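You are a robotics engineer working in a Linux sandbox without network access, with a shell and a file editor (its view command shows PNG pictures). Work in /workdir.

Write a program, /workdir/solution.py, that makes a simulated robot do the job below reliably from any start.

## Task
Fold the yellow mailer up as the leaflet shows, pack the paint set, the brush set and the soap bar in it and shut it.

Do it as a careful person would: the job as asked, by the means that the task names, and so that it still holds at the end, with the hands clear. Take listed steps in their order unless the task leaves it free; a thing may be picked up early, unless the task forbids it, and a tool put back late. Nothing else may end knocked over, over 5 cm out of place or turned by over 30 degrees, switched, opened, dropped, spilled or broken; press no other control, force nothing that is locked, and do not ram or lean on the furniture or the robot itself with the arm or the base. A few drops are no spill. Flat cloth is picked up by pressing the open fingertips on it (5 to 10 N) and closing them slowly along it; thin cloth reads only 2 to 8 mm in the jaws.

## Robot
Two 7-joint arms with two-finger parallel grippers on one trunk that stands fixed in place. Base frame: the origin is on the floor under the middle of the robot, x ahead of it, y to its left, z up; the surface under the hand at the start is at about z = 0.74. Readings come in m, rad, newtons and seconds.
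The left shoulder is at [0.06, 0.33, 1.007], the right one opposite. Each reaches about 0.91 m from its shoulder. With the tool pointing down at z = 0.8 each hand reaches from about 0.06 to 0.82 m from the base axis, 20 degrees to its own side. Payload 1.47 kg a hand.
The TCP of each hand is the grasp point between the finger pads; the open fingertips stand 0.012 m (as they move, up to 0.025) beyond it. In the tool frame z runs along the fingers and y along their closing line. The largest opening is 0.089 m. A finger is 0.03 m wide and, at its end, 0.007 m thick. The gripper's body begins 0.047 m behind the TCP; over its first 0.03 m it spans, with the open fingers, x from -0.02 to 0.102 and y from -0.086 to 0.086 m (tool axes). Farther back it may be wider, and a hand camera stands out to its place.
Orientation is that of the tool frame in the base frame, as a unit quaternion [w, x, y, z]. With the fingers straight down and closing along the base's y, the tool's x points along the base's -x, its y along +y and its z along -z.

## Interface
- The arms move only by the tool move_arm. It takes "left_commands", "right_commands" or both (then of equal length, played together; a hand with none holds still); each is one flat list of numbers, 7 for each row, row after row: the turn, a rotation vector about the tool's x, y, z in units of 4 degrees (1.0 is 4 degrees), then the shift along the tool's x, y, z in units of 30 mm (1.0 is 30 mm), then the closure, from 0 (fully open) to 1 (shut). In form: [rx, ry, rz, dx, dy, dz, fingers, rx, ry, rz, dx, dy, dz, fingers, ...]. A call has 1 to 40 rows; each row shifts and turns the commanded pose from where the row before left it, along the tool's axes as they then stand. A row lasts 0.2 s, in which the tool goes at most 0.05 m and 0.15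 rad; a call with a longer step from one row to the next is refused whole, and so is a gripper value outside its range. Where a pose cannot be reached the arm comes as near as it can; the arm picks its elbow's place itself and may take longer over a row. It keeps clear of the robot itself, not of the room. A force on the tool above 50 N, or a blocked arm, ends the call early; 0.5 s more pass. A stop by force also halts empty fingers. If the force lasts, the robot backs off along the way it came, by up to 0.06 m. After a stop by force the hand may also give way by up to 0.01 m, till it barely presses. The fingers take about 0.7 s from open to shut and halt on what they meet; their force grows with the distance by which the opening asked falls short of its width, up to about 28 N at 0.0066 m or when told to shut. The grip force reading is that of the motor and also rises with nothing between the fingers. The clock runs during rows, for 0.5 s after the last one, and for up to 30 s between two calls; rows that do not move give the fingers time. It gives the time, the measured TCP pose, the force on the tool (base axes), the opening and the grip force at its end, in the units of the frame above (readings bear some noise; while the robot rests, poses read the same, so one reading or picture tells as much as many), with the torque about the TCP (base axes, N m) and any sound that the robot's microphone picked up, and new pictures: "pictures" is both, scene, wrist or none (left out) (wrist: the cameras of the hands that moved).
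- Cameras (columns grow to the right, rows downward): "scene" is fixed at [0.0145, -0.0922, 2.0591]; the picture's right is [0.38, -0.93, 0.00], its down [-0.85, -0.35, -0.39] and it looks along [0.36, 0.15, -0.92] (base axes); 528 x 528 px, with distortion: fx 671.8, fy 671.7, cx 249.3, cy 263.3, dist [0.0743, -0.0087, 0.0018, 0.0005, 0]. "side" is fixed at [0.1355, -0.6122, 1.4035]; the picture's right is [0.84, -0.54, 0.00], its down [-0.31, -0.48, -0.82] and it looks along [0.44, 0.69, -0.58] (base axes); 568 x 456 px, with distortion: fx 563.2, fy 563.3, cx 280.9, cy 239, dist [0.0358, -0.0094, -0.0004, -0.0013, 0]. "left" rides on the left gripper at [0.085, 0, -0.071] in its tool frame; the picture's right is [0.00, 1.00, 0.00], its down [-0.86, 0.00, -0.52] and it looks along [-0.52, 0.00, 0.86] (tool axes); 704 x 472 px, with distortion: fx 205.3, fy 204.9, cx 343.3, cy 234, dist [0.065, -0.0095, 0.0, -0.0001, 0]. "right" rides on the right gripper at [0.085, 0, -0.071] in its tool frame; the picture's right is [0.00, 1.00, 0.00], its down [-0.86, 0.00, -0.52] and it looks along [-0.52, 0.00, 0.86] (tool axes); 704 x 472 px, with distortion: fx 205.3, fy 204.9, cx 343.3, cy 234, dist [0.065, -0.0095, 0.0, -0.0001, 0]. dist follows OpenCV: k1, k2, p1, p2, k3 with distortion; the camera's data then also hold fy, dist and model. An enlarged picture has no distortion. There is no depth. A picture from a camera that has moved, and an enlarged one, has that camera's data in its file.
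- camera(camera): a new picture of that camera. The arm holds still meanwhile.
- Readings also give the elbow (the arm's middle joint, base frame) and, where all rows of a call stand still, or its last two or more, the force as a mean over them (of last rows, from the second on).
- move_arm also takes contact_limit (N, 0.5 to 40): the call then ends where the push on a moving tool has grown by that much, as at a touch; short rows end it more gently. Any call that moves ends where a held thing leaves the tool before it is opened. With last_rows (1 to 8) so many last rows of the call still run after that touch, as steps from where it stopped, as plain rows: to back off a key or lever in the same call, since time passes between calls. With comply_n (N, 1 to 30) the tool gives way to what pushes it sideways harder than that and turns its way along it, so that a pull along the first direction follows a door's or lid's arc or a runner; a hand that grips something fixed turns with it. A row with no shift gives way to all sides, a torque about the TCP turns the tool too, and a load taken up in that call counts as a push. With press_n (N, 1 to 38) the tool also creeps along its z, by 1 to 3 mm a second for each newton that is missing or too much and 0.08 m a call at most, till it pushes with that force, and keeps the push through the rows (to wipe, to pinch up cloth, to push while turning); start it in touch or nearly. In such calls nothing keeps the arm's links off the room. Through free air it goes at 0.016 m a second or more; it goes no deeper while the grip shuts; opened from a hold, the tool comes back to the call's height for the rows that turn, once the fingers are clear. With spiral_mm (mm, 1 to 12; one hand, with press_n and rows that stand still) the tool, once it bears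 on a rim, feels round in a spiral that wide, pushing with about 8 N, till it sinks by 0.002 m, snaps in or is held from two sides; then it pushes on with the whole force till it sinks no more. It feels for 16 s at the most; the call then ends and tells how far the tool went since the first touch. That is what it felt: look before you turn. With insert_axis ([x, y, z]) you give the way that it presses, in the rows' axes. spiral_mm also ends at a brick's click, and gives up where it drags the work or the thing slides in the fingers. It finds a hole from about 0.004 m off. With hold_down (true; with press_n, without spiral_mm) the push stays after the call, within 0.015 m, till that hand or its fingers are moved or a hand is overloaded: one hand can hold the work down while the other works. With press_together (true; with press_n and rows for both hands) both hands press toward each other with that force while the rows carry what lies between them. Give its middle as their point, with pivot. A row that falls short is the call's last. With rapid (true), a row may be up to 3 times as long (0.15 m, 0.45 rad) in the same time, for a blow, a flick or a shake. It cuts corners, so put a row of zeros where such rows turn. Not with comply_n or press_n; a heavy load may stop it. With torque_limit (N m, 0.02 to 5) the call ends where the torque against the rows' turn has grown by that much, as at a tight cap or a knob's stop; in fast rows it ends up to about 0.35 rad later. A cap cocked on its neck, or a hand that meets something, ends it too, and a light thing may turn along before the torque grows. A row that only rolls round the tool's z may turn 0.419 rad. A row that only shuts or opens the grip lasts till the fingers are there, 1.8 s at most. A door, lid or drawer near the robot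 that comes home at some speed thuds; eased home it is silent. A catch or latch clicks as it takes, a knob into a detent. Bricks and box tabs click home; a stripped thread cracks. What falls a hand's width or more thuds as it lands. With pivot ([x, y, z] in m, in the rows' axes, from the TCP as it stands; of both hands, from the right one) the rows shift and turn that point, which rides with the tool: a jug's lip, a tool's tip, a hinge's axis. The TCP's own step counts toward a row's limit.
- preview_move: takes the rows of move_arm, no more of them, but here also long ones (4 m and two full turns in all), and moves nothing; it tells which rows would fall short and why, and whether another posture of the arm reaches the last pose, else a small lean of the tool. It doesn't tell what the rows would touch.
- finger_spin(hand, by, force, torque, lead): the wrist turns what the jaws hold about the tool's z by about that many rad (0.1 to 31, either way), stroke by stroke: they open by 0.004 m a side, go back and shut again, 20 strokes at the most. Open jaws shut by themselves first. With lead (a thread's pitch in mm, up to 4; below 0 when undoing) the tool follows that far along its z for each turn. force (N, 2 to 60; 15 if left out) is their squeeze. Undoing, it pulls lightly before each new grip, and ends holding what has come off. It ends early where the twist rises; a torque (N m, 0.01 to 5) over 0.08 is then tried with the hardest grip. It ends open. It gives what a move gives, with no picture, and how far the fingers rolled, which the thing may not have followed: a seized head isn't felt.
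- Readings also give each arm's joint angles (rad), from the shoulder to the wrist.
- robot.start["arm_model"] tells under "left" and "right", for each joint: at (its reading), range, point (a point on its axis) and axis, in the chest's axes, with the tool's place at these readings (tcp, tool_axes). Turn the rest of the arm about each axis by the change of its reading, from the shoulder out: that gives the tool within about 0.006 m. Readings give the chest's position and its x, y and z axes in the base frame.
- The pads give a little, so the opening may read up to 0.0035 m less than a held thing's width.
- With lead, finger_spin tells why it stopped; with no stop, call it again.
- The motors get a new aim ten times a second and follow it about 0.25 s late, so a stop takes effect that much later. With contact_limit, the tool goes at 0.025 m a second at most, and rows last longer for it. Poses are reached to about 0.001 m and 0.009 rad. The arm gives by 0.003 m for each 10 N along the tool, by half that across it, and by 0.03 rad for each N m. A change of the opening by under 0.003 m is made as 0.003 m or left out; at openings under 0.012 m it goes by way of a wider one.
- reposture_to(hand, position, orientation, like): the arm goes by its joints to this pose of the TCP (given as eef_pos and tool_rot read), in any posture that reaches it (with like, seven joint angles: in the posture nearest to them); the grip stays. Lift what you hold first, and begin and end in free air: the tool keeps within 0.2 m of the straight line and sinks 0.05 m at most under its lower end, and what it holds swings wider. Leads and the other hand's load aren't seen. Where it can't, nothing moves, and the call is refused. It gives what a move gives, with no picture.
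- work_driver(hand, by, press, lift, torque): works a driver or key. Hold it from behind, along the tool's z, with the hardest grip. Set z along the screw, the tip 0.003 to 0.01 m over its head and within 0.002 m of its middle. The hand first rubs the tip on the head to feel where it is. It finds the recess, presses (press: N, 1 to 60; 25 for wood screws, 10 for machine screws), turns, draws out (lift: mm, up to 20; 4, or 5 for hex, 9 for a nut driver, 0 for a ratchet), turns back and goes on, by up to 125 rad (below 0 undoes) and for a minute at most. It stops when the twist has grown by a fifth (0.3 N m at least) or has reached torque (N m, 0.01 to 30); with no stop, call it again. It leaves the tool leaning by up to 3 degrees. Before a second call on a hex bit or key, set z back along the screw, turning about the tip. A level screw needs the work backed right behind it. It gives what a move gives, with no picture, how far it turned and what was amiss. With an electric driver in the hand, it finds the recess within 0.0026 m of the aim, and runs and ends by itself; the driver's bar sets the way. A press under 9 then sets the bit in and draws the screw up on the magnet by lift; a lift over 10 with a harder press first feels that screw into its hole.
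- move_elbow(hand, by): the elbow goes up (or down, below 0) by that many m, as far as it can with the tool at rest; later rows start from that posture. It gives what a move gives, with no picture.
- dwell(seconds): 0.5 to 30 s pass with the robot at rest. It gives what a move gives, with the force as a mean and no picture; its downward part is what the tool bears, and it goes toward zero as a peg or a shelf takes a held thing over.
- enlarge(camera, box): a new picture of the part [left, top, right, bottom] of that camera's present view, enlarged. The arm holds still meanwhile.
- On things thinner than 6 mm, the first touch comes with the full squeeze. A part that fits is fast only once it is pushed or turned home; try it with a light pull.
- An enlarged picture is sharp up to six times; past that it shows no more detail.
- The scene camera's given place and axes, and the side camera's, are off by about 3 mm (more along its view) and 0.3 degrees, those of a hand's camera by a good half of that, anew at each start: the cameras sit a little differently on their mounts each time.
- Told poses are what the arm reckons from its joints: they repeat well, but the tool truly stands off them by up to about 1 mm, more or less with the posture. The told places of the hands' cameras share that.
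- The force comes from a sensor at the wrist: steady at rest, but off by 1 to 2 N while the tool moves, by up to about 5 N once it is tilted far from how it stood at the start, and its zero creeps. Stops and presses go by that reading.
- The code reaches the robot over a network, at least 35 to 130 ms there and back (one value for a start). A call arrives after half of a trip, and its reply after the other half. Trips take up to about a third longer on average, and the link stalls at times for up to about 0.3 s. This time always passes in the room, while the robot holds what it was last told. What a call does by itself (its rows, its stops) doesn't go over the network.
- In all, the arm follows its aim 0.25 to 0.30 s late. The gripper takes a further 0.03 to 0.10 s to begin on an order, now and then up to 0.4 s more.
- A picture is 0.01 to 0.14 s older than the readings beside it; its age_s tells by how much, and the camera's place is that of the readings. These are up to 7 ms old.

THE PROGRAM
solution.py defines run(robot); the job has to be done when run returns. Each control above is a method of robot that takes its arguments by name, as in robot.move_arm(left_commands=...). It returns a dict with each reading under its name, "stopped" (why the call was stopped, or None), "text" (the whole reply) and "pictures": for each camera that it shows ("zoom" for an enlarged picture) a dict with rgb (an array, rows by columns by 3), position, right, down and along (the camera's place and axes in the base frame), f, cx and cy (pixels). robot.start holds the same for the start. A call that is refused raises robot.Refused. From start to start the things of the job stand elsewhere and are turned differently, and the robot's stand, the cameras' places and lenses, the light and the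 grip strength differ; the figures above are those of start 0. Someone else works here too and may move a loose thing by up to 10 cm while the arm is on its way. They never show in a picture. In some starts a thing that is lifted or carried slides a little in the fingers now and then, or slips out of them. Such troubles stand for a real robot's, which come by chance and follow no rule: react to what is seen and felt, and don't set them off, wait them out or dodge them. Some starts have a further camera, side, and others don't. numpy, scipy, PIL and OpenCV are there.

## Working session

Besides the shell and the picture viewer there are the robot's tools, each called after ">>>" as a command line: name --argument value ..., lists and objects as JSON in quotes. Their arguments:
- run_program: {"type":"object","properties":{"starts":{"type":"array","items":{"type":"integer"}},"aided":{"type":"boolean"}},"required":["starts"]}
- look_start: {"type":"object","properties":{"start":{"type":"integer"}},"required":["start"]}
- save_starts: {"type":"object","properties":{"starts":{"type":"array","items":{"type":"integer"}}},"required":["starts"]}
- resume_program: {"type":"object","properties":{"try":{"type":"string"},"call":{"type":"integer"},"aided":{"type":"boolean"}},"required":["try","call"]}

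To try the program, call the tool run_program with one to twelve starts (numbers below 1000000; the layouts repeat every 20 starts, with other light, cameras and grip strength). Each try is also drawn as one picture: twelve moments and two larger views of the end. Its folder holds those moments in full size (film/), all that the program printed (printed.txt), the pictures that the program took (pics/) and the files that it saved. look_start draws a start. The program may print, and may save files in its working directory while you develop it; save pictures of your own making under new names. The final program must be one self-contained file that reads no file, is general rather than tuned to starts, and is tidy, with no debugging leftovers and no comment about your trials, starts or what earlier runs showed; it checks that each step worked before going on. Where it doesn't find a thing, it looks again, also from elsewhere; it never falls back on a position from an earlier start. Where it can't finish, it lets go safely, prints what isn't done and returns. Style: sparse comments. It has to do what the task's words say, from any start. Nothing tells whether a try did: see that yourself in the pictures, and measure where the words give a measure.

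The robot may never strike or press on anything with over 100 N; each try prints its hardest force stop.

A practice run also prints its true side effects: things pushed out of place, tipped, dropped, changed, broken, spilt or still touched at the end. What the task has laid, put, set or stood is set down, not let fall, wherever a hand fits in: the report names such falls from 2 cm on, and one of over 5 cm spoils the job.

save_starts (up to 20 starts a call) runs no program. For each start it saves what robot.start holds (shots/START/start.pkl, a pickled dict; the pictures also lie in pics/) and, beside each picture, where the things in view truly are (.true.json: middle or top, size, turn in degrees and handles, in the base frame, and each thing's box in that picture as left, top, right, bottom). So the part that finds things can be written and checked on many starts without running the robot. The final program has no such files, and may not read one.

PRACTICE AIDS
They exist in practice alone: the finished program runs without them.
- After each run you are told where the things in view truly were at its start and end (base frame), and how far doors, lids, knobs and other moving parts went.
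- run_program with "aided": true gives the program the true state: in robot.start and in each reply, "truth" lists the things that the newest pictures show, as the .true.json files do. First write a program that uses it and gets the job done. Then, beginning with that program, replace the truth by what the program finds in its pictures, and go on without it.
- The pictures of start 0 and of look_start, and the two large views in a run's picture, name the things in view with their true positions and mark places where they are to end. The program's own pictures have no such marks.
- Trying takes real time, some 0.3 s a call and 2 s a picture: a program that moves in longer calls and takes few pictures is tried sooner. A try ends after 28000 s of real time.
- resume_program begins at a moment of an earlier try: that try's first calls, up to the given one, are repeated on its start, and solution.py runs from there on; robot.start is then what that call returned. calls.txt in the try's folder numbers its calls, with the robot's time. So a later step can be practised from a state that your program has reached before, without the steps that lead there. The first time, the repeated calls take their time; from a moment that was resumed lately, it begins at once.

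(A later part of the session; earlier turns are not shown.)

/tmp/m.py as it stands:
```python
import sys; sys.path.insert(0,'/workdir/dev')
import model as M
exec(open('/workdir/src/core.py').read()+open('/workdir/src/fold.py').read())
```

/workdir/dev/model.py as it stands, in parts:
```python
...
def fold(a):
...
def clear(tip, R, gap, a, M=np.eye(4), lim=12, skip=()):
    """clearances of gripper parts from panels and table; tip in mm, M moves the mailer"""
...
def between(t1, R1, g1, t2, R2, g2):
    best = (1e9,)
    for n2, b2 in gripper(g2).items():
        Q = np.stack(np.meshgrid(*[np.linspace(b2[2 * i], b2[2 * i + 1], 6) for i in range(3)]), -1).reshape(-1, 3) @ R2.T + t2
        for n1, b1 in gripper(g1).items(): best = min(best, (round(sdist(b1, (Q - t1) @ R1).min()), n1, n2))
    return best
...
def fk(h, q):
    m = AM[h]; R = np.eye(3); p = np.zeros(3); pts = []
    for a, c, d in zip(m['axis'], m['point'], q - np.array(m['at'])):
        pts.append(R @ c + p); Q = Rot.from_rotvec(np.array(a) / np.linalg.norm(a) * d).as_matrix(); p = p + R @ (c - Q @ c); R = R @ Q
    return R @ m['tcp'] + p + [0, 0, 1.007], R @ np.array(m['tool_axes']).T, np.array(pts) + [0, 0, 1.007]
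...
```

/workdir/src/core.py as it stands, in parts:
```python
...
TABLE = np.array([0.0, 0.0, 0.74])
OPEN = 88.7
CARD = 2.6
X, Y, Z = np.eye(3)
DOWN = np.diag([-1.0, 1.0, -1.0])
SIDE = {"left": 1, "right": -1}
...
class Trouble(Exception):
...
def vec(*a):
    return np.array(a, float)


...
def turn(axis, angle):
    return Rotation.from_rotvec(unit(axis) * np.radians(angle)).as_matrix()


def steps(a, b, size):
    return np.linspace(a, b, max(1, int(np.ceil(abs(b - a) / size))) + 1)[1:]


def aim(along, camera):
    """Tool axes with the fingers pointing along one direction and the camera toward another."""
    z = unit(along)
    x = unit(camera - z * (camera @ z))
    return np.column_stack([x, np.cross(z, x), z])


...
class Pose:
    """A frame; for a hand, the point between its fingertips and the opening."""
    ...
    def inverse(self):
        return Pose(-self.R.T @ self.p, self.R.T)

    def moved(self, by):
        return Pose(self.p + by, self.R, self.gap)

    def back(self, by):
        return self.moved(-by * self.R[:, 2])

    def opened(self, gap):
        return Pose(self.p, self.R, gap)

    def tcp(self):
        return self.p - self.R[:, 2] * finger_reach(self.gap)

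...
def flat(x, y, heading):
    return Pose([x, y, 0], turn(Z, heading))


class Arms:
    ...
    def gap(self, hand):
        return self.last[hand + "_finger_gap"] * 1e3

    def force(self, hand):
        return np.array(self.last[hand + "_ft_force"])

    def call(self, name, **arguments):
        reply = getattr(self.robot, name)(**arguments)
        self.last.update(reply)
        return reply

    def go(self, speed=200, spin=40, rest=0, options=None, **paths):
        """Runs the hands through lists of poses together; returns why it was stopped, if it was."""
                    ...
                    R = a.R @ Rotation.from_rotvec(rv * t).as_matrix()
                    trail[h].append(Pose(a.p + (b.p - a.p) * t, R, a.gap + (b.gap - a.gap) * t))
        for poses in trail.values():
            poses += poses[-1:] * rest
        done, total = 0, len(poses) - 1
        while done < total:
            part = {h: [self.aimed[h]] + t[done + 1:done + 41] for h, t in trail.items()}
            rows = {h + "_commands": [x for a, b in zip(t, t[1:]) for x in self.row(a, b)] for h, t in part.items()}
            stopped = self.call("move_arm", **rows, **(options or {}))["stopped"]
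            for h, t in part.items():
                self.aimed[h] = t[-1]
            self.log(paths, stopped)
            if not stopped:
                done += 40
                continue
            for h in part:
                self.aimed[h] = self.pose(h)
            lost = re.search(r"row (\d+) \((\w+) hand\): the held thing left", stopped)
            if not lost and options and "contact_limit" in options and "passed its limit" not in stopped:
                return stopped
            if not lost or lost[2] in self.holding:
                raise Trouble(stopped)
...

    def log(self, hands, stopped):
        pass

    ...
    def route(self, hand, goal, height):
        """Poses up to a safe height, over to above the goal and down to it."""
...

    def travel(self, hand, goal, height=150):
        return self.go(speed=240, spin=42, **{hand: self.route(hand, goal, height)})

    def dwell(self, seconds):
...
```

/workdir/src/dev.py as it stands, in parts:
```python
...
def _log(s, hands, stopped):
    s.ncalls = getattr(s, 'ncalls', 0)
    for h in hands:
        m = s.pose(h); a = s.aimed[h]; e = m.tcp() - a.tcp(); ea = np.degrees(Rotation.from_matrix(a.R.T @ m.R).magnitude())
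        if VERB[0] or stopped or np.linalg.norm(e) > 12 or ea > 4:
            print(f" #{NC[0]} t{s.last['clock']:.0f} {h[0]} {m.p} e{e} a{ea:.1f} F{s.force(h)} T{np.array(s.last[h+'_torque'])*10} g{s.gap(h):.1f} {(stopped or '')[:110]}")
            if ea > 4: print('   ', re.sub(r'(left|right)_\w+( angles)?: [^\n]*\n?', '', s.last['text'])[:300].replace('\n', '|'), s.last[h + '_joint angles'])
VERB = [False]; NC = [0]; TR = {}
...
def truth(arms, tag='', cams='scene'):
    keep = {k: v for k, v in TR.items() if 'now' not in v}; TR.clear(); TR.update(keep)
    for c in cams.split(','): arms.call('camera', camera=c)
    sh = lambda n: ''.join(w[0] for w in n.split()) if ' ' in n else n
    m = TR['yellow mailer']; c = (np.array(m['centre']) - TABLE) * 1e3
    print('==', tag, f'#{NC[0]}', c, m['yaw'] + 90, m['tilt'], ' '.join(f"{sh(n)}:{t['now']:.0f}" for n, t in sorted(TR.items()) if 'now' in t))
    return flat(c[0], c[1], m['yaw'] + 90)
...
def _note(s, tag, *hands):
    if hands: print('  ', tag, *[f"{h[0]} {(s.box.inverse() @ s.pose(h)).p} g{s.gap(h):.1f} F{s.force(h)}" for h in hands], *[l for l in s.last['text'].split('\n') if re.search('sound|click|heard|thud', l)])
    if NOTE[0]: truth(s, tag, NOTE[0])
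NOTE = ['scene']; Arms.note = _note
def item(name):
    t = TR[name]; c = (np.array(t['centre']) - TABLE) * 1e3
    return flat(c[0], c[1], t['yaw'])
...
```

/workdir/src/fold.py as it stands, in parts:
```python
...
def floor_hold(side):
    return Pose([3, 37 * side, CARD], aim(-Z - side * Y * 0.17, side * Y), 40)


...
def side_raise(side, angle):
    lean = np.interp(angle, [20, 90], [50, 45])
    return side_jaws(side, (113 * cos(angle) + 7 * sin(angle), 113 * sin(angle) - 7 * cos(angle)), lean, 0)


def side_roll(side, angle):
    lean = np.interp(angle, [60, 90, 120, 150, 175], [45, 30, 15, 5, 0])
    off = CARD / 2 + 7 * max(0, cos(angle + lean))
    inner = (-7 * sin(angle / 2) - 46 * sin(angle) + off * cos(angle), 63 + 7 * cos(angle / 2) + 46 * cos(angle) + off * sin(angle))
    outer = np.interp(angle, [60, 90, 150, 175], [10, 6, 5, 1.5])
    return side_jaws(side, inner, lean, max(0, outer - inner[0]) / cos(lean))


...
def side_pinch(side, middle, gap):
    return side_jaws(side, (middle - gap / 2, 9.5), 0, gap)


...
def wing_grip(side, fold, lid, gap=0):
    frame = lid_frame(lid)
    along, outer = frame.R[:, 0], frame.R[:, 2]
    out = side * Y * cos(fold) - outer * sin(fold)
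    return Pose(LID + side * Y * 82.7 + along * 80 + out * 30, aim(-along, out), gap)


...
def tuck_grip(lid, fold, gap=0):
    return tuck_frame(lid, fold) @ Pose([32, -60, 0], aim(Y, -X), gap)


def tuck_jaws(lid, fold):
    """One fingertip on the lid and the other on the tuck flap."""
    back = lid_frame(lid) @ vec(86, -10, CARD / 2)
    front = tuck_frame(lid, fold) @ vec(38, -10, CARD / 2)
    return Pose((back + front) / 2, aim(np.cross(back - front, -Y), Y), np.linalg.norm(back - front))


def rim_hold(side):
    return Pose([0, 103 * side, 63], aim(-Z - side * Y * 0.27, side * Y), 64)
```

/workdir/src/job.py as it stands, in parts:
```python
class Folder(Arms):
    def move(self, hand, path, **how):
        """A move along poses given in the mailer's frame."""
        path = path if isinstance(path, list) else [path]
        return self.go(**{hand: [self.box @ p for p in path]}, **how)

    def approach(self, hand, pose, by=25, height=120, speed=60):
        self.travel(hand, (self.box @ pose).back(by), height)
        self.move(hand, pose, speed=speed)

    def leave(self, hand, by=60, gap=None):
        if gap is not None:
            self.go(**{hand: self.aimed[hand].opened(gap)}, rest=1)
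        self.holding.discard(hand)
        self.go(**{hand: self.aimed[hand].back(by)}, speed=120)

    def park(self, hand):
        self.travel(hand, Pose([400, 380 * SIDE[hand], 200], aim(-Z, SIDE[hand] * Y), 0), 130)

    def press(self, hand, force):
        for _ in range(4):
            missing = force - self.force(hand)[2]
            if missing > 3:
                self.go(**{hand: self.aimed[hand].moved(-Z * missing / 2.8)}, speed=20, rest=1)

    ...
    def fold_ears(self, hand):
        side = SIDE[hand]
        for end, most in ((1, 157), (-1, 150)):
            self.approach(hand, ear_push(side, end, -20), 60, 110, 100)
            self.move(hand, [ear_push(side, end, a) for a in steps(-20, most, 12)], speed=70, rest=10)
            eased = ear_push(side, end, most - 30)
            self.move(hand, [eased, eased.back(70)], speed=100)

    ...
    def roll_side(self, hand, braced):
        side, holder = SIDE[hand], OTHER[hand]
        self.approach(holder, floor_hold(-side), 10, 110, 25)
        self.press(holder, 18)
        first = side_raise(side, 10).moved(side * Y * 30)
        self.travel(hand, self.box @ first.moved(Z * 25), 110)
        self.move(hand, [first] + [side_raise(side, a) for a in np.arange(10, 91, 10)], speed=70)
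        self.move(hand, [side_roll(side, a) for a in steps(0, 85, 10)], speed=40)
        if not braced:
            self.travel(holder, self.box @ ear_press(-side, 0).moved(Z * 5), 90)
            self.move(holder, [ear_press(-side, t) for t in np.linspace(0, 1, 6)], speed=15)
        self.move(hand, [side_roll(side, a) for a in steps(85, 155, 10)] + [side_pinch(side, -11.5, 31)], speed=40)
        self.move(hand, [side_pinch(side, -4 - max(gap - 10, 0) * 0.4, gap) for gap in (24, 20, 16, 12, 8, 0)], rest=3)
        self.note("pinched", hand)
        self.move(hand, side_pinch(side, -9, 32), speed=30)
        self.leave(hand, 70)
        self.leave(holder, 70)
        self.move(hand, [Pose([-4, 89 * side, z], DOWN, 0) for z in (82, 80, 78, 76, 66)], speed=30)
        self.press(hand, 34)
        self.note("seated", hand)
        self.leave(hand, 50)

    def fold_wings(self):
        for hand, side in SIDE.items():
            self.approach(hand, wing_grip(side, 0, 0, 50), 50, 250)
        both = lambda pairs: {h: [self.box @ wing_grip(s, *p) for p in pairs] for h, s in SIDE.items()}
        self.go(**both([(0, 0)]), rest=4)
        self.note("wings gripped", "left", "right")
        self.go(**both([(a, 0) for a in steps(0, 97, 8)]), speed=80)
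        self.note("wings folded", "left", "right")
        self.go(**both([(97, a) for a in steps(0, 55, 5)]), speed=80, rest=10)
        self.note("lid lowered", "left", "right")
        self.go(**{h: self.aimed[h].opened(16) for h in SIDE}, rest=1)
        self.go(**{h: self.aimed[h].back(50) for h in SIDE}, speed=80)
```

>>> resume_program --try "030_start0" --call 140 --aided true

```text
start 0: the program ran to its end; ended at 488 s after 73 calls; force stops 0; side effects: kit box on the floor; picture: runs/031_start0/film.png
truly, at the start (base frame, m): yellow mailer middle [0.45, 0.025, 0.741], turned -92.0 degrees; paint set middle [0.398, 0.343, 0.749], turned -175.0 degrees; yellow mailer inside top [0.454, 0.025, 0.743], turned -92.0 degrees; brush set middle [0.649, -0.24, 0.748], turned -14.0 degrees; soap bar middle [0.6, 0.2, 0.749], turned 167.0 degrees; yellow mailer left wall top middle [0.454, 0.185, 0.741], turned to 0.0 degrees (shut 90.0, open 0.0); yellow mailer left inner wall middle [0.455, 0.219, 0.741], turned to 0.0 degrees (shut 90.0, open 0.0); yellow mailer left outer wall middle [0.453, 0.15, 0.741], turned to 0.0 degrees (shut 90.0, open 0.0); yellow mailer left front ear middle [0.361, 0.145, 0.741], turned to -0.0 degrees (shut 90.0, open 0.0); yellow mailer right front ear middle [0.354, -0.09, 0.741], turned to -0.0 degrees (shut 90.0, open 0.0); yellow mailer right outer wall middle [0.446, -0.1, 0.741], turned to 0.0 degrees (shut 90.0, open 0.0); yellow mailer right wall top middle [0.445, -0.135, 0.741], turned to 0.0 degrees (shut 90.0, open 0.0); yellow mailer right inner wall middle [0.444, -0.169, 0.741], turned to 0.0 degrees (shut 90.0, open 0.0); yellow mailer left back ear middle [0.545, 0.14, 0.741],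 turned to 0.0 degrees (shut 90.0, open 0.0); yellow mailer front wall middle [0.357, 0.028, 0.741], turned to 0.0 degrees (shut 90.0, open 0.0); yellow mailer right back ear middle [0.538, -0.095, 0.741], turned to 0.0 degrees (shut 90.0, open 0.0)
truly, at the end (base frame, m): yellow mailer middle [0.283, -0.211, 0.063], turned -110.0 degrees; paint set middle [0.448, 0.04, 0.749], turned -87.0 degrees; yellow mailer inside top [0.284, -0.211, 0.059], turned -110.0 degrees; brush set middle [0.318, -0.261, 0.748], turned -80.0 degrees; soap bar middle [0.59, 0.178, 0.749], turned 148.0 degrees
truly, parts that move: yellow mailer left wall top turns from 90 (shut) to 0 (open) degrees: 0 at the start, 0 to 97.9 on the way, 91.1 at the end; yellow mailer left inner wall turns from 90 (shut) to 0 (open) degrees: 0 at the start, 0 to 108.2 on the way, 88.2 at the end; yellow mailer left outer wall turns from 90 (shut) to 0 (open) degrees: 0 at the start, 0 to 90.4 on the way, 89.6 at the end; yellow mailer left front ear turns from 90 (shut) to 0 (open) degrees: -0 at the start, -0 to 90 on the way, 89.5 at the end; yellow mailer right front ear turns from 90 (shut) to 0 (open) degrees: -0 at the start, -0 to 90 on the way, 89.5 at the end; yellow mailer right outer wall turns from 90 (shut) to 0 (open) degrees: 0 at the start, 0 to 90.4 on the way, 89.6 at the end; yellow mailer right wall top turns from 90 (shut) to 0 (open) degrees: 0 at the start, 0 to 91.7 on the way, 90.5 at the end; yellow mailer right inner wall turns from 90 (shut) to 0 (open) degrees: 0 at the start, 0 to 106.7 on the way, 88.9 at the end
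.7|left hand out of reach, approached as far as the arm can: row 10 (row 10: joint 1, 7 at its end (1 is at the shoulder); short by 0.031 m and 0.052 rad)|left joints allow a turn about the tool's z of: [6.109, 0.0]|chest position: [-0.0, -0.0, 1.0068]|chest axes: [[1.0, -0.0001, 0.0], [0. [3.061, -0.878, -1.773, 1.777, -1.15, 1.26, 3.054]
 #57 t463 l [ 434.1 -124.1  134.6] e[ 25.6  68.7 101.1] a8.6 F[-1.4  3.3 18.3] T[-1.8  7.2 -1.7] g53.7 
    clock: 462.7|left hand out of reach, approached as far as the arm can: row 2 (row 2: joint 1, 7 at its end (1 is at the shoulder); short by 0.012 m and 0.0 rad)|left joints allow a turn about the tool's z of: [6.109, 0.0]|chest position: [-0.0002, 0.0002, 1.0068]|chest axes: [[1.0, 0.0, 0.0003], [0. [3.051, -0.888, -1.77, 1.777, -1.145, 1.248, 3.04]
 #58 t464 l [ 433.4 -124.6  134.4] e[ 24.9  68.3 118.1] a8.8 F[0.  0.5 2.3] T[-0.5  1.1 -0.2] g52.7 stopped in row 3 (left hand): the force on the tool changed by as much as was asked; the commanded pose now li
    clock: 463.8|left joints allow a turn about the tool's z of: [6.109, 0.0]|chest position: [-0.0, -0.0, 1.0068]|chest axes: [[1.0, 0.0, 0.0], [0.0, 1.0, 0.0], [0.0, 0.0, 1.0]]|stopped in row 3 (left hand): the force on the tool changed by as much as was asked; the commanded pose now lies on the row's [3.047, -0.892, -1.765, 1.778, -1.143, 1.244, 3.04]
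stopped in row 3 (left hand): the force on the tool changed by as much as was asked; the commanded pose now lies on the row's line, as far along as the tool got
 #59 t465 l [ 434.2 -124.   135.3] e[0.9 0.7 0.9] a0.2 F[ 0.  -0.2  2.6] T[ 0.3  0.8 -0.1] g61.9 
 #60 t466 l [ 417.1 -121.2  211.9] e[ 1.  -0.  -0.5] a0.2 F[-0.1 -0.2 -0.3] T[ 0.2 -0.4  0. ] g61.9 
== soap bar #62 [ 343. -256.    1.] 10.0 0 bw:90 fw:89 llw:2 lwt:91 lid:1 rfe:90 riw:89 rlw:0 row:90 rwt:90 tf:-0
[318.6 384.5   9. ] 148.0 0
grip brush set 29.9 18.7
weight [0.2 0.  0. ]
 #67 t480 r [ 318.  -260.1   83.9] e[-0.6  0.2  1. ] a0.3 F[-0.2  0.1  0.5] T[-0.1 -0.5  0.1] g29.9 
 #68 t482 r [ 317.3 -259.4   29.5] e[-1.4  0.9  1.6] a0.3 F[-0.3 -0.3  0.4] T[ 0.3 -0.5  0. ] g29.9 
 #69 t483 r [ 318.5 -259.    12.4] e[-0.2  1.3  1.5] a0.3 F[-0.1 -0.1  0.6] T[ 0.1 -0.4  0.1] g29.9 
None
 #70 t485 r [ 318.4 -259.3   12.7] e[-0.3  0.9  1.8] a0.2 F[-0.3 -0.1  0.3] T[ 0.  -0.5  0. ] g36.0 
 #71 t486 r [ 329.9 -257.5   92.2] e[-1.1  0.6  2.4] a0.3 F[-0.2 -0.1  0.4] T[ 0.1 -0.2 -0.1] g36.0 
== brush set #73 [ 283. -211. -677.] -20.0 90 
[ 50. -35.   8.] -80.0 0
```

```bash
cd /workdir; dev/log 031 | cut -c1-330 | head -42
```

```text
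== start #1 [424.  17.   1.] 0.0 0 fw:88 liw:1 llw:1 lwt:1 lid:-0 rfe:90 riw:89 rlw:1 row:90 rwt:91 tf:0
grip paint set 52.0 18.7
weight [ 0.   0.  -0.8]
== paddled #18 [423.  19.   1.] 0.0 0 bw:88 fw:89 lbe:79 lfe:82 lid:-1 rfe:90 riw:89 rlw:1 row:90 rwt:91 tf:0
   pinched l [-6.8 87.  13.4] g10.9 F[-2.4 -4.2  6.7]
== pinched #28 [430.  16.   1.] 4.0 0 bw:86 fw:88 lbe:90 lfe:90 liw:108 low:90 lwt:72 rfe:90 riw:89 row:90 rwt:90
 #34 t423 l [419.4 106.2  65.2] e[ 0.4 -1.6 13.8] a0.6 F[-13.5   1.4  34.5] T[ 0.3  0.5 -0.1] g0.0 
   seated l [-3.6 87.2 65.2] g0.0 F[-13.5   1.4  34.5]
== seated #35 [430.  15.   1.] 4.0 0 fw:89 lbe:90 lfe:90 liw:88 llw:1 low:90 lwt:91 rfe:90 riw:89 row:90 rwt:90
== built #40 [430.  16.   1.] 4.0 0 lbe:90 lfe:90 liw:88 llw:1 low:90 lwt:91 rfe:90 riw:89 rlw:0 row:90 rwt:90
grip paint set 52.0 16.5
weight [-0.2  0.2 -0.8]
 #45 t442 l [436.5  38.   88.3] e[-0.1 -0.6 -0.3] a0.7 F[-0.1 -0.1 -0.8] T[ 0.2 -0.4  0.1] g52.0 
 #46 t444 l [445.7  39.1  42.5] e[-1.8 -0.1  8.9] a0.7 F[ 0.  -0.2 -0.8] T[ 0.2 -0.2 -0.1] g52.0 
 #47 t445 l [445.7  39.8  39.1] e[-1.8  0.7 22.5] a0.8 F[-0.1 -0.2 -0.9] T[ 0.1 -0.3  0.1] g52.0 
None
 #48 t446 l [446.4  39.9  39.6] e[-1.3  0.7 23.3] a0.9 F[-0.2 -0.4 -0.3] T[ 0.5 -0.6  0.2] g58.5 
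 #49 t448 l [422.4  39.  115.2] e[-0.6  1.6 22.9] a0.9 F[-0.1 -0.1 -0.3] T[ 0.2 -0.5  0. ] g58.5 
 #50 t450 l [402.8 381.6 222.1] e[ 3.3  1.8 22.1] a1.3 F[-0.2 -0.2 -0.3] T[ 0.3 -0.4 -0.2] g0.0 
== paint set #51 [ 392. -143.    1.] 0.0 0 bw:90 fw:89 llw:2 lwt:91 lid:0 rfe:90 riw:89 rlw:0 row:90 rwt:90 tf:0
[ 56. 183.   9.] -87.0 0
 #52 t454 l [590.1 178.1  69.2] e[ 0.4  0.2 21.2] a1.2 F[-0.4 -0.1 -0.1] T[ 0.1 -0.6 -0.1] g79.9 
 #53 t455 l [588.8 178.1  29.2] e[-0.9  0.2 21.2] a1.2 F[-0.2 -0.2 -0.2] T[ 0.3 -0.2 -0.1] g79.9 
 #54 t458 l [589.2 177.7  28.7] e[-0.4 -0.2 20.8] a1.0 F[-0.3 -0.1 -0.2] T[ 0.2 -0.5 -0.2] g52.7 
grip soap bar 52.699999999999996 0.1
 #55 t459 l [589.4 177.3  68.1] e[-0.2 -0.6 20.2] a1.0 F[-0.3 -0.2 -0.1] T[ 0.2 -0.5 -0.1] g52.7 
weight [-0.1  0.   0.1]
 #56 t462 l [ 433.4 -123.3  135.4] e[35.  69.2 47. ] a7.7 F[-0.4 -0.2  2.1] T[ 0.   0.1 -0.1] g52.7 
    clock: 461.7|left hand out of reach, approached as far as the arm can: row 10 (row 10: joint 1, 7 at its end (1 is at the shoulder); short by 0.031 m and 0.052 rad)|left joints allow a turn about the tool's z of: [6.109, 0.0]|chest position: [-0.0, -0.0, 1.0068]|chest axes: [[1.0, -0.0001, 0.0], [0. [3.061, -0.878, -1.773, 1
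 #57 t463 l [ 434.1 -124.1  134.6] e[ 25.6  68.7 101.1] a8.6 F[-1.4  3.3 18.3] T[-1.8  7.2 -1.7] g53.7 
    clock: 462.7|left hand out of reach, approached as far as the arm can: row 2 (row 2: joint 1, 7 at its end (1 is at the shoulder); short by 0.012 m and 0.0 rad)|left joints allow a turn about the tool's z of: [6.109, 0.0]|chest position: [-0.0002, 0.0002, 1.0068]|chest axes: [[1.0, 0.0, 0.0003], [0. [3.051, -0.888, -1.77, 1.
 #58 t464 l [ 433.4 -124.6  134.4] e[ 24.9  68.3 118.1] a8.8 F[0.  0.5 2.3] T[-0.5  1.1 -0.2] g52.7 stopped in row 3 (left hand): the force on the tool changed by as much as was asked; the commanded pose now li
    clock: 463.8|left joints allow a turn about the tool's z of: [6.109, 0.0]|chest position: [-0.0, -0.0, 1.0068]|chest axes: [[1.0, 0.0, 0.0], [0.0, 1.0, 0.0], [0.0, 0.0, 1.0]]|stopped in row 3 (left hand): the force on the tool changed by as much as was asked; the commanded pose now lies on the row's [3.047, -0.892, -1.765, 1
stopped in row 3 (left hand): the force on the tool changed by as much as was asked; the commanded pose now lies on the row's line, as far along as the tool got
 #59 t465 l [ 434.2 -124.   135.3] e[0.9 0.7 0.9] a0.2 F[ 0.  -0.2  2.6] T[ 0.3  0.8 -0.1] g61.9 
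 #60 t466 l [ 417.1 -121.2  211.9] e[ 1.  -0.  -0.5] a0.2 F[-0.1 -0.2 -0.3] T[ 0.2 -0.4  0. ] g61.9 
== soap bar #62 [ 343. -256.    1.] 10.0 0 bw:90 fw:89 llw:2 lwt:91 lid:1 rfe:90 riw:89 rlw:0 row:90 rwt:90 tf:-0
[318.6 384.5   9. ] 148.0 0
grip brush set 29.9 18.7
weight [0.2 0.  0. ]
 #67 t480 r [ 318.  -260.1   83.9] e[-0.6  0.2  1. ] a0.3 F[-0.2  0.1  0.5] T[-0.1 -0.5  0.1] g29.9 
 #68 t482 r [ 317.3 -259.4   29.5] e[-1.4  0.9  1.6] a0.3 F[-0.3 -0.3  0.4] T[ 0.3 -0.5  0. ] g29.9 
```

```bash
cd /workdir
python3 - <<'E'
import pickle,numpy as np
np.set_printoptions(precision=3,suppress=True,linewidth=200)
for s in (0,):
  st=pickle.load(open(f'shots/{s}/start.pkl','rb')); print([k for k in st if k not in('pictures','arm_model','text')])
  for h in ('left','right'):
    m=st['arm_model'][h]
    for i in range(7): print(h,i+1,round(m['at'][i],2),np.array(m['range'][i]),np.array(m['point'][i]),np.array(m['axis'][i]))
    print(m['tcp'])
for s in range(0,20,3):
  st=pickle.load(open(f'shots/{s}/start.pkl','rb')); print(s,np.array(st['left_eef_pos']),np.array(st['right_eef_pos']),np.array(st['chest position']),np.array(st['left_joint angles']),np.array(st['right_joint angles']),list(st['pictures']))
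E
grep -h -o "\[[-0-9.]*, [-0-9.]*, [-0-9.]*, [-0-9.]*, [-0-9.]*, [-0-9.]*, [-0-9.]*\]" runs/0{22,27,30,31}_start0/printed.txt | head -20
```

```text
['stopped', 'clock', 'left_eef_pos', 'left_tool_rot', 'left_ft_force', 'left_torque', 'left_finger_gap', 'left_grip_force', 'left_joint angles', 'left_elbow', 'right_eef_pos', 'right_tool_rot', 'right_ft_force', 'right_torque', 'right_finger_gap', 'right_grip_force', 'right_joint angles', 'right_elbow', 'chest position', 'chest axes']
left 1 0.66 [-3.054  3.054] [0.06 0.33 0.  ] [ 0.  0. -1.]
left 2 -0.35 [-2.025  2.059] [0.06 0.33 0.  ] [0.617 0.787 0.   ]
left 3 -0.26 [-3.054  3.054] [-0.018  0.392  0.276] [ 0.268 -0.21  -0.94 ]
left 4 2.09 [-0.052  3.159] [0.027 0.373 0.293] [ 0.403  0.911 -0.088]
left 5 -0.09 [-3.054  3.054] [0.349 0.232 0.305] [-0.892  0.413  0.185]
left 6 1.38 [-1.658  3.107] [0.349 0.232 0.305] [0.42  0.907 0.   ]
left 7 -2.71 [-3.054  3.054] [0.418 0.2   0.208] [ 0.001 -0.     1.   ]
[0.4176, 0.1998, 0.0583]
right 1 0.84 [-3.054  3.054] [ 0.06 -0.33  0.  ] [0. 0. 1.]
right 2 -0.33 [-2.025  2.059] [ 0.06 -0.33  0.  ] [-0.745  0.667  0.   ]
right 3 -0.19 [-3.054  3.054] [-0.003 -0.4    0.278] [-0.214 -0.239  0.947]
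right 4 2.05 [-0.052  3.159] [ 0.037 -0.37   0.294] [-0.609  0.79   0.062]
right 5 -0.06 [-3.054  3.054] [ 0.316 -0.158  0.318] [ 0.777  0.611 -0.154]
right 6 1.41 [-1.658  3.107] [ 0.316 -0.158  0.318] [-0.618  0.786  0.   ]
right 7 -2.48 [-3.054  3.054] [ 0.376 -0.111  0.221] [ 0.001  0.001 -1.   ]
[0.3756, -0.1105, 0.0709]
0 [0.418 0.2   1.065] [ 0.376 -0.111  1.078] [-0.     0.     1.007] [ 0.665 -0.347 -0.262  2.094 -0.091  1.386 -2.709] [ 0.841 -0.326 -0.194  2.047 -0.063  1.415 -2.475] ['scene', 'right', 'left', 'side']
3 [0.395 0.241 1.069] [ 0.447 -0.123  1.002] [-0.     0.     1.007] [ 0.621 -0.473 -0.281  2.178 -0.129  1.421 -2.754] [ 0.698 -0.126 -0.195  2.075 -0.026  1.19  -2.625] ['scene', 'right', 'left', 'side']
6 [0.382 0.086 1.08 ] [ 0.379 -0.324  1.083] [-0.     0.     1.007] [ 0.737 -0.253 -0.077  1.981 -0.019  1.415 -2.475] [ 1.159 -0.84  -0.714  2.171 -0.511  1.658 -2.555] ['scene', 'right', 'left', 'side']
9 [0.432 0.164 1.05 ] [ 0.427 -0.177  1.081] [-0.     0.     1.007] [ 1.087 -0.298 -0.579  2.054 -0.168  1.342 -2.573] [ 1.333 -0.407 -0.757  1.988 -0.278  1.461 -2.494] ['scene', 'right', 'left', 'side']
12 [0.46  0.462 0.995] [ 0.386 -0.065  1.071] [-0.     0.     1.007] [-0.435 -0.178  0.108  2.152  0.021  1.168  2.805] [ 0.663 -0.201  0.017  1.957  0.002  1.384 -2.463] ['scene', 'right', 'left', 'side']
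15 [0.396 0.327 1.067] [ 0.458 -0.064  1.014] [0.    0.    1.007] [ 0.771 -0.604 -0.564  2.199 -0.302  1.473 -2.82 ] [ 0.51   0.005  0.079  1.899  0.     1.237 -2.552] ['scene', 'right', 'left', 'side']
18 [0.395 0.346 1.048] [ 0.462 -0.027  1.051] [ 0.    -0.     1.007] [-0.709 -0.578  0.504  2.262  0.271  1.407  2.82 ] [ 0.489  0.084  0.164  1.703 -0.014  1.356 -2.485] ['scene', 'right', 'left', 'side']
[-1.293, 0.072, 2.054, 2.042, 0.035, 1.241, -0.822]
[-0.038, 0.614, 0.01, 2.126, 1.398, 1.375, -2.524]
[-1.475, 1.576, 1.077, 2.618, 0.047, 0.194, -3.058]
[1.819, 0.41, -1.279, 2.402, 0.85, 0.717, 3.035]
[-2.004, 0.66, 2.231, 2.494, -0.557, 1.159, 2.161]
[2.056, 0.934, -1.674, 2.194, 0.984, 1.285, 3.056]
[3.061, -0.878, -1.773, 1.777, -1.15, 1.26, 3.054]
[3.051, -0.888, -1.77, 1.777, -1.145, 1.248, 3.04]
[3.047, -0.892, -1.765, 1.778, -1.143, 1.244, 3.04]
```

```bash
cd /workdir; cat > /tmp/t.py <<'E'
exec(open('/tmp/m.py').read())
np.set_printoptions(precision=2,suppress=True,linewidth=200)
from scipy.optimize import least_squares
def free_ik(h,P,q0,j7=None):
    # natural posture (small J3), J7 unlimited or fixed
    p=P.tcp()/1e3+TABLE
    def f(q):
        a,Q,_=M.fk(h,q); return np.r_[a-p,.2*Rotation.from_matrix(Q@P.R.T).as_rotvec(),(.01*q[2] if j7 is None else .2*(q[6]-j7)), 1e-4*(q-q0)]
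    r=least_squares(f,q0); return r.x,np.linalg.norm(r.fun[:6])*1e3
for x in (371,450,576):
  B=flat(x,0,0); q=np.array([0,0,0,2.1,0,1.3,-3.]); print(x)
  for n,P in [('r10',side_raise(1,10).moved(Y*30)),('r50',side_raise(1,50)),('r90',side_raise(1,90)),('o90',side_roll(1,90)),('pin',side_pinch(1,-4,10))]:
    q,e=free_ik('left',B@P,q); s=f'{n} {q} {e:.0f}'
    if q[6]<-3.0: a,e=free_ik('left',B@P,q,-2.98); s+=f' -> {a} {e:.0f}'
    else: a,e=free_ik('left',B@P,q+[0,0,0,0,0,0,0],-3.3); s+=f' other {a} {e:.0f}'
    print(s)
E
python3 /tmp/t.py
```

```text
371
r10 [-0.24  0.19 -0.    2.64  1.11  0.98 -4.35] 0 -> [-1.87  1.28  1.2   2.68 -0.79  0.7  -2.98] 0
r50 [-0.01 -0.12  0.    2.73  1.13  0.96 -4.04] 0 -> [ 1.35 -0.99 -1.61  2.82 -0.36  0.51 -2.98] 0
r90 [ 0.28 -0.23  0.    2.72  1.19  0.82 -3.79] 0 -> [ 1.52 -0.78 -1.35  2.82  0.02  0.36 -2.98] 0
o90 [ 0.58 -0.02  0.    2.65  1.15  0.48 -3.59] 0 -> [ 5.15  0.42 -4.67  2.74  0.29  0.19 -2.98] 0
pin [ 0.67  0.12 -0.    2.55  0.    0.47 -2.47] 0 other [ 2.14  0.94 -1.45  2.44  1.2   1.03 -3.3 ] 0
450
r10 [-0.2   0.35  0.    2.39  1.09  1.01 -4.24] 0 -> [-1.61  1.31  1.22  2.44 -0.68  0.7  -2.98] 0
r50 [-0.01  0.1   0.    2.46  1.11  0.98 -4.  ] 0 -> [ 1.63 -1.01 -1.72  2.55 -0.32  0.55 -2.98] 0
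r90 [ 0.22  0.02  0.    2.45  1.14  0.87 -3.79] 0 -> [-4.48 -0.79  4.68  2.55 -0.03  0.43 -2.98] 0
o90 [ 0.45  0.17  0.    2.41  1.01  0.56 -3.56] 0 -> [-0.81  0.47  1.22  2.49  0.19  0.31 -2.98] 0
pin [ 0.56  0.28 -0.    2.31  0.    0.55 -2.58] 0 other [ 1.78  0.84 -1.27  2.22  1.06  0.95 -3.3 ] 0
576
r10 [-0.16  0.62  0.    1.93  1.02  1.09 -4.04] 0 -> [-1.27  1.42  1.26  1.97 -0.62  0.83 -2.98] 0
r50 [-0.02  0.43  0.    2.    1.03  1.05 -3.86] 0 -> [-1.14  1.11  1.28  2.07 -0.31  0.7  -2.98] 0
r90 [ 0.15  0.36  0.    1.99  1.02  0.96 -3.69] 0 -> [-0.95  0.88  1.25  2.07 -0.08  0.61 -2.98] 0
o90 [ 0.32  0.47 -0.    1.96  0.82  0.71 -3.45] 0 -> [-0.44  0.65  0.83  2.01  0.1   0.52 -2.98] 0
pin [ 0.44  0.57 -0.    1.84  0.    0.73 -2.7 ] 0 other [ 1.33  0.99 -1.11  1.77  1.01  1.08 -3.3 ] 0
```

```bash
cd /workdir
python3 - <<'E'
s=open('/workdir/src/core.py').read()
s=s.replace('''            stopped = self.call("move_arm", **rows, **(options or {}))["stopped"]
            for h, t in part.items():
                self.aimed[h] = t[-1]
            self.log(paths, stopped)
            if not stopped:
''','''            reply = self.call("move_arm", **rows, **(options or {}))
            stopped = reply["stopped"]
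            for h, t in part.items():
                self.aimed[h] = t[-1]
            self.log(paths, stopped)
            for h, t in part.items():
                if not stopped and h + " hand out of reach" in reply["text"] and self.strayed(h):
                    self.aimed[h] = self.pose(h).opened(t[-1].gap)
                    raise Trouble(f"the {h} hand fell short")
            if not stopped:
''')
s=s.replace('''    def log(self''','''    def strayed(self, hand, by=4):
        aimed, pose = self.aimed[hand], self.pose(hand)
        angle = np.degrees(Rotation.from_matrix(aimed.R.T @ pose.R).magnitude())
        return max(np.linalg.norm(aimed.tcp() - pose.tcp()), 2 * angle) > by + np.linalg.norm(self.force(hand)) / 2

    def log(self''')
s=s.replace('''    def travel(self, hand, goal, height=150):
        return self.go(speed=240, spin=42, **{hand: self.route(hand, goal, height)})
''','''    def travel(self, hand, goal, height=HIGH):
        if self.strayed(hand, 3):
            self.aimed[hand] = self.pose(hand).opened(self.aimed[hand].gap)
        return self.go(speed=240, spin=42, **{hand: self.route(hand, goal, height)})

    def reposture(self, hand, goal, like):
        goal = goal.opened(self.aimed[hand].gap)
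        x, y, z, w = Rotation.from_matrix(goal.R).as_quat().tolist()
        self.call("reposture_to", hand=hand, position=(goal.tcp() / 1e3 + TABLE).tolist(), orientation=[w, x, y, z], like=like)
        self.aimed[hand] = goal
''')
s=s.replace('CARD = 2.6\n','CARD = 2.6\nHIGH = 265\n')
open('/workdir/src/core.py','w').write(s)
s=open('/workdir/src/job.py').read()
s=s.replace('height=120, speed=60','height=HIGH, speed=60')
s=s.replace('''        self.travel(hand, Pose([400, 380 * SIDE[hand], 200], aim(-Z, SIDE[hand] * Y), 0), 130)
''','''        spot = Pose([380, 400 * SIDE[hand], HIGH], aim(-Z, SIDE[hand] * Y), 0)
        self.travel(hand, spot)
        if abs(self.last[hand + "_joint angles"][2]) > 0.7:
            self.reposture(hand, spot, [-0.2, -0.6, 0, 2.2, 0, 1.5, -1.8])
''')
s=s.replace('60, 110, 100)','60, HIGH if end > 0 else 100, 100)').replace('floor_hold(-side), 10, 110, 25)','floor_hold(-side), 10, 100, 25)')
s=s.replace('''        self.travel(hand, self.box @ first.moved(Z * 25), 110)
''','''        self.reposture(hand, self.box @ first.moved(Z * 150 + side * Y * 30), [-1.6, 1.3, 1.2, 2.45, -0.7, 0.7, -2.9])
        self.move(hand, first.moved(Z * 25))
''')
s=s.replace('50, 250)','50)')
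s+='''
    def crease_tuck(self):
        self.approach("right", rim_hold(-1), 25, speed=25)
        self.press("right", 16)
        self.approach("left", tuck_grip(50, 0, 60), 70, speed=100)
        self.move("left", tuck_grip(52, 0), rest=4)
        self.note("tuck gripped", "left")
        self.move("left", [tuck_grip(52, a) for a in steps(0, 86, 8)], speed=80, rest=10)
        self.note("tuck folded", "left")
        self.move("left", [tuck_grip(52, a) for a in steps(86, 55, 8)], speed=80)
        self.leave("left", 60, 24)

    def tuck_in(self):
        self.approach("left", tuck_jaws(56, 45), 50)
        self.note("astride", "left")
        self.move("left", [tuck_jaws(56, a) for a in steps(45, 109, 8)], speed=40, rest=1)
        self.note("tuck 109", "left")
        self.move("left", [tuck_jaws(a, 109) for a in steps(56, 66, 3)], speed=30, rest=1)
        self.note("lid 66", "left")
        self.leave("left", 40, 75)
'''
open('/workdir/src/job.py','w').write(s)
s=open('/workdir/src/fold.py').read()
s=s.replace('Pose([3, 37 * side, CARD], aim(-Z - side * Y * 0.17, side * Y), 40)','Pose([-7, 37 * side, CARD], aim(-Z - side * Y * 0.17, side * Y), 30)')
open('/workdir/src/fold.py','w').write(s)
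s=open('/workdir/src/dev.py').read()
s=s.replace("if ea > 4: print('   ', re.sub(r'(left|right)_\\w+( angles)?: [^\\n]*\\n?', '', s.last['text'])[:300].replace('\\n', '|'), s.last[h + '_joint angles'])","pass")
s=s.replace("        if VERB[0] or stopped","        for l in s.last['text'].split('\\n'):\n            if l.startswith(h + ' hand') and 'stopped' not in l: print(f' #{NC[0]}', l[:190], s.last[h + '_joint angles'])\n        if VERB[0] or stopped")
open('/workdir/src/dev.py','w').write(s)
E
cat > /tmp/t.py <<'E'
exec(open('/tmp/m.py').read())
base=dict(front=89,back=89,**{n+s:90 for n in('fear','bear','outer','top','inner') for s in 'LR'})
for f,l in ((0,0),(50,0),(97,0),(97,30),(97,55)):
    p=wing_grip(1,f,l,3); q=wing_grip(-1,f,l,3); print('wing',f,l,p.p.round(),M.clear(p.p,p.R,p.gap,dict(base,lid=l,wingL=f,wingR=f),lim=5),M.between(p.p,p.R,3,q.p,q.R,3))
p=wing_grip(1,90,55,16); print(M.clear(p.p,p.R,p.gap,dict(base,lid=55,wingL=90,wingR=90),lim=5))
p=wing_grip(1,0,0,50); print(M.clear(p.p,p.R,p.gap,dict(base),lim=12))
b2=dict(base,wingL=90,wingR=90); H=rim_hold(-1)
print('rim',M.clear(H.p,H.R,H.gap,dict(b2,lid=52),lim=8))
for f,g in ((0,60),(45,3),(86,3),(55,24)):
    p=tuck_grip(52,f,g); print('tg',f,p.p.round(),p.R[:,0].round(1),M.clear(p.p,p.R,p.gap,dict(b2,lid=52,tuck=f),lim=6))
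for l,f in ((56,45),(56,80),(56,109),(66,109)):
    p=tuck_jaws(l,f); print('tj',l,f,p.p.round(),p.R[:,2].round(2),round(p.gap),M.clear(p.p,p.R,p.gap,dict(b2,lid=l,tuck=f),lim=6),M.between(p.p,p.R,p.gap,H.p,H.R,H.gap), M.fold(dict(b2,lid=l,tuck=f))[1]['tuck'][3].round())
E
python3 /tmp/t.py
```

```text
wing 0 0 [ 62. 113. 144.] pad1/wingL:-3 pad-1/wingL:3 rib1/wingL:4 (105, 'box', 'box')
wing 50 0 [ 39. 102. 144.] pad1/wingL:-2 pad-1/wingL:2 (69, 'wrist', 'wrist')
wing 97 0 [ 32.  79. 144.] body/tuck:-1 pad-1/wingL:-0 pad1/wingL:1 (48, 'body', 'body')
wing 97 30 [ -4.  79. 119.] body/tuck:-1 pad-1/wingL:-0 pad1/wingL:0 (48, 'body', 'body')
wing 97 55 [-21.  79.  86.] body/tuck:-1 pad-1/wingL:-0 pad1/wingL:0 (48, 'body', 'body')
body/tuck:5
box/tuck:7 body/tuck:7
rim pad-1/outerR:0 pad1/outerR:0 pad-1/topR:0 pad1/topR:0 pad-1/innerR:2 pad1/innerR:2 pad-1/wingR:4 pad-1/bearR:4 pad1/fearR:4 pad1/wingR:5 pad-1/lid:7
tg 0 [-58.  60. 158.] [ 0.8  0.  -0.6] 
tg 45 [-64.  60. 134.] [1.  0.  0.1] pad1/tuck:-2 pad-1/tuck:2 rib1/tuck:5
tg 86 [-54.  60. 114.] [0.7 0.  0.7] pad-1/tuck:-0 pad1/tuck:0 rib-1/wingL:1 pad-1/wingL:5
tg 55 [-63.  60. 129.] [1.  0.  0.3] 
tj 56 45 [-42.  10. 119.] [-0.17  0.   -0.98] 67 pad1/lid:-2 pad-1/tuck:-1 (31, 'box', 'box') [-91. -57. 123.]
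tj 56 80 [-37.  10. 109.] [ 0.16  0.   -0.99] 57 pad1/lid:-2 pad-1/tuck:0 (31, 'box', 'box') [-76. -57.  93.]
tj 56 109 [-29.  10. 104.] [ 0.43  0.   -0.9 ] 44 pad1/lid:-2 pad-1/tuck:1 (40, 'box', 'box') [-51. -57.  78.]
tj 66 109 [-34.  10.  88.] [ 0.58  0.   -0.82] 44 pad1/lid:-2 pad-1/tuck:1 (55, 'body', 'box') [-52. -57.  58.]
```

```bash
cd /workdir; sed -i 's/along \* 80 + out \* 30/along * 80 + out * 33/; ' src/fold.py; sed -i 's/steps(0, 97, 8)/steps(0, 95, 8)/; s/(97, a)/(95, a)/' src/job.py
cat > /tmp/common.py <<'E'
def pick(A, hand, name, width, twist=0, height=HIGH):
    it = item(name); k = SIDE[hand]
    ax = turn(Z, twist) @ it.R[:, 0]
    cam = ax * np.sign(ax @ vec(-.5, k, 0))
    g = Pose(it.p + Z * (TR[name]['size'][2] * 1e3 - 9), aim(-Z, cam), width + 24)
    A.travel(hand, g.back(40), height); A.go(**{hand: g}, speed=60); F = A.force(hand)
    A.go(**{hand: g.opened(width - 3)}, rest=4)
    A.go(**{hand: A.aimed[hand].back(30)}, rest=3); print('grip', name, A.gap(hand), A.last[hand + '_grip_force'], A.force(hand) - F)
def pack(A):
    for name, w, hand, u, v, z, cam in (('soap bar', 40, 'left', -8, -32, 11.6, -X), ('paint set', 52, 'left', 2, 25, 11.6, -X), ('brush set', 30, 'right', -14, 0, 27.6, -Y)):
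        k = SIDE[hand]
        pick(A, hand, name, w)
        d = Pose(vec(u, v, z), aim(-Z, cam), w - 3)
        A.go(**{hand: A.aimed[hand].moved(Z * 5)})
        A.travel(hand, A.box @ Pose(vec(-20, 270 * k, 45), aim(-Z, k * Y)), 45)
        A.travel(hand, A.box @ Pose(vec(-20, 200 * k, 90), d.R), 90)
        A.move(hand, [Pose(vec(-20, v, 90), d.R), Pose(vec(u, v, 80), d.R), d.moved(Z * 12)], speed=100)
        r = A.move(hand, d.moved(-Z * 2), speed=25, options=dict(contact_limit=4))
        A.go(**{hand: A.aimed[hand].opened(w + 4)}, rest=2); A.note('put ' + str(r)[:20], hand)
        A.leave(hand, 80); A.move(hand, Pose(vec(-30, v, 150), d.R))
        A.park(hand)
        A.box = truth(A, name, 'scene'); t = TR[name]; print(A.box.inverse() @ ((np.array(t['centre']) - TABLE) * 1e3), t['yaw'], t['tilt'])
E
(cat /tmp/common.py; cat <<'E'
def trial(A):
    NOTE[0] = None
    A.park('left'); A.park('right')
    A.box = truth(A, 'built', 'scene')
    pack(A)
    NOTE[0] = 'side,scene'
    A.fold_wings()
    A.park('left'); A.park('right')
    A.box = truth(A, 'wings done', 'side,scene')
E
) | ./mk
```

```text
(no output)
```

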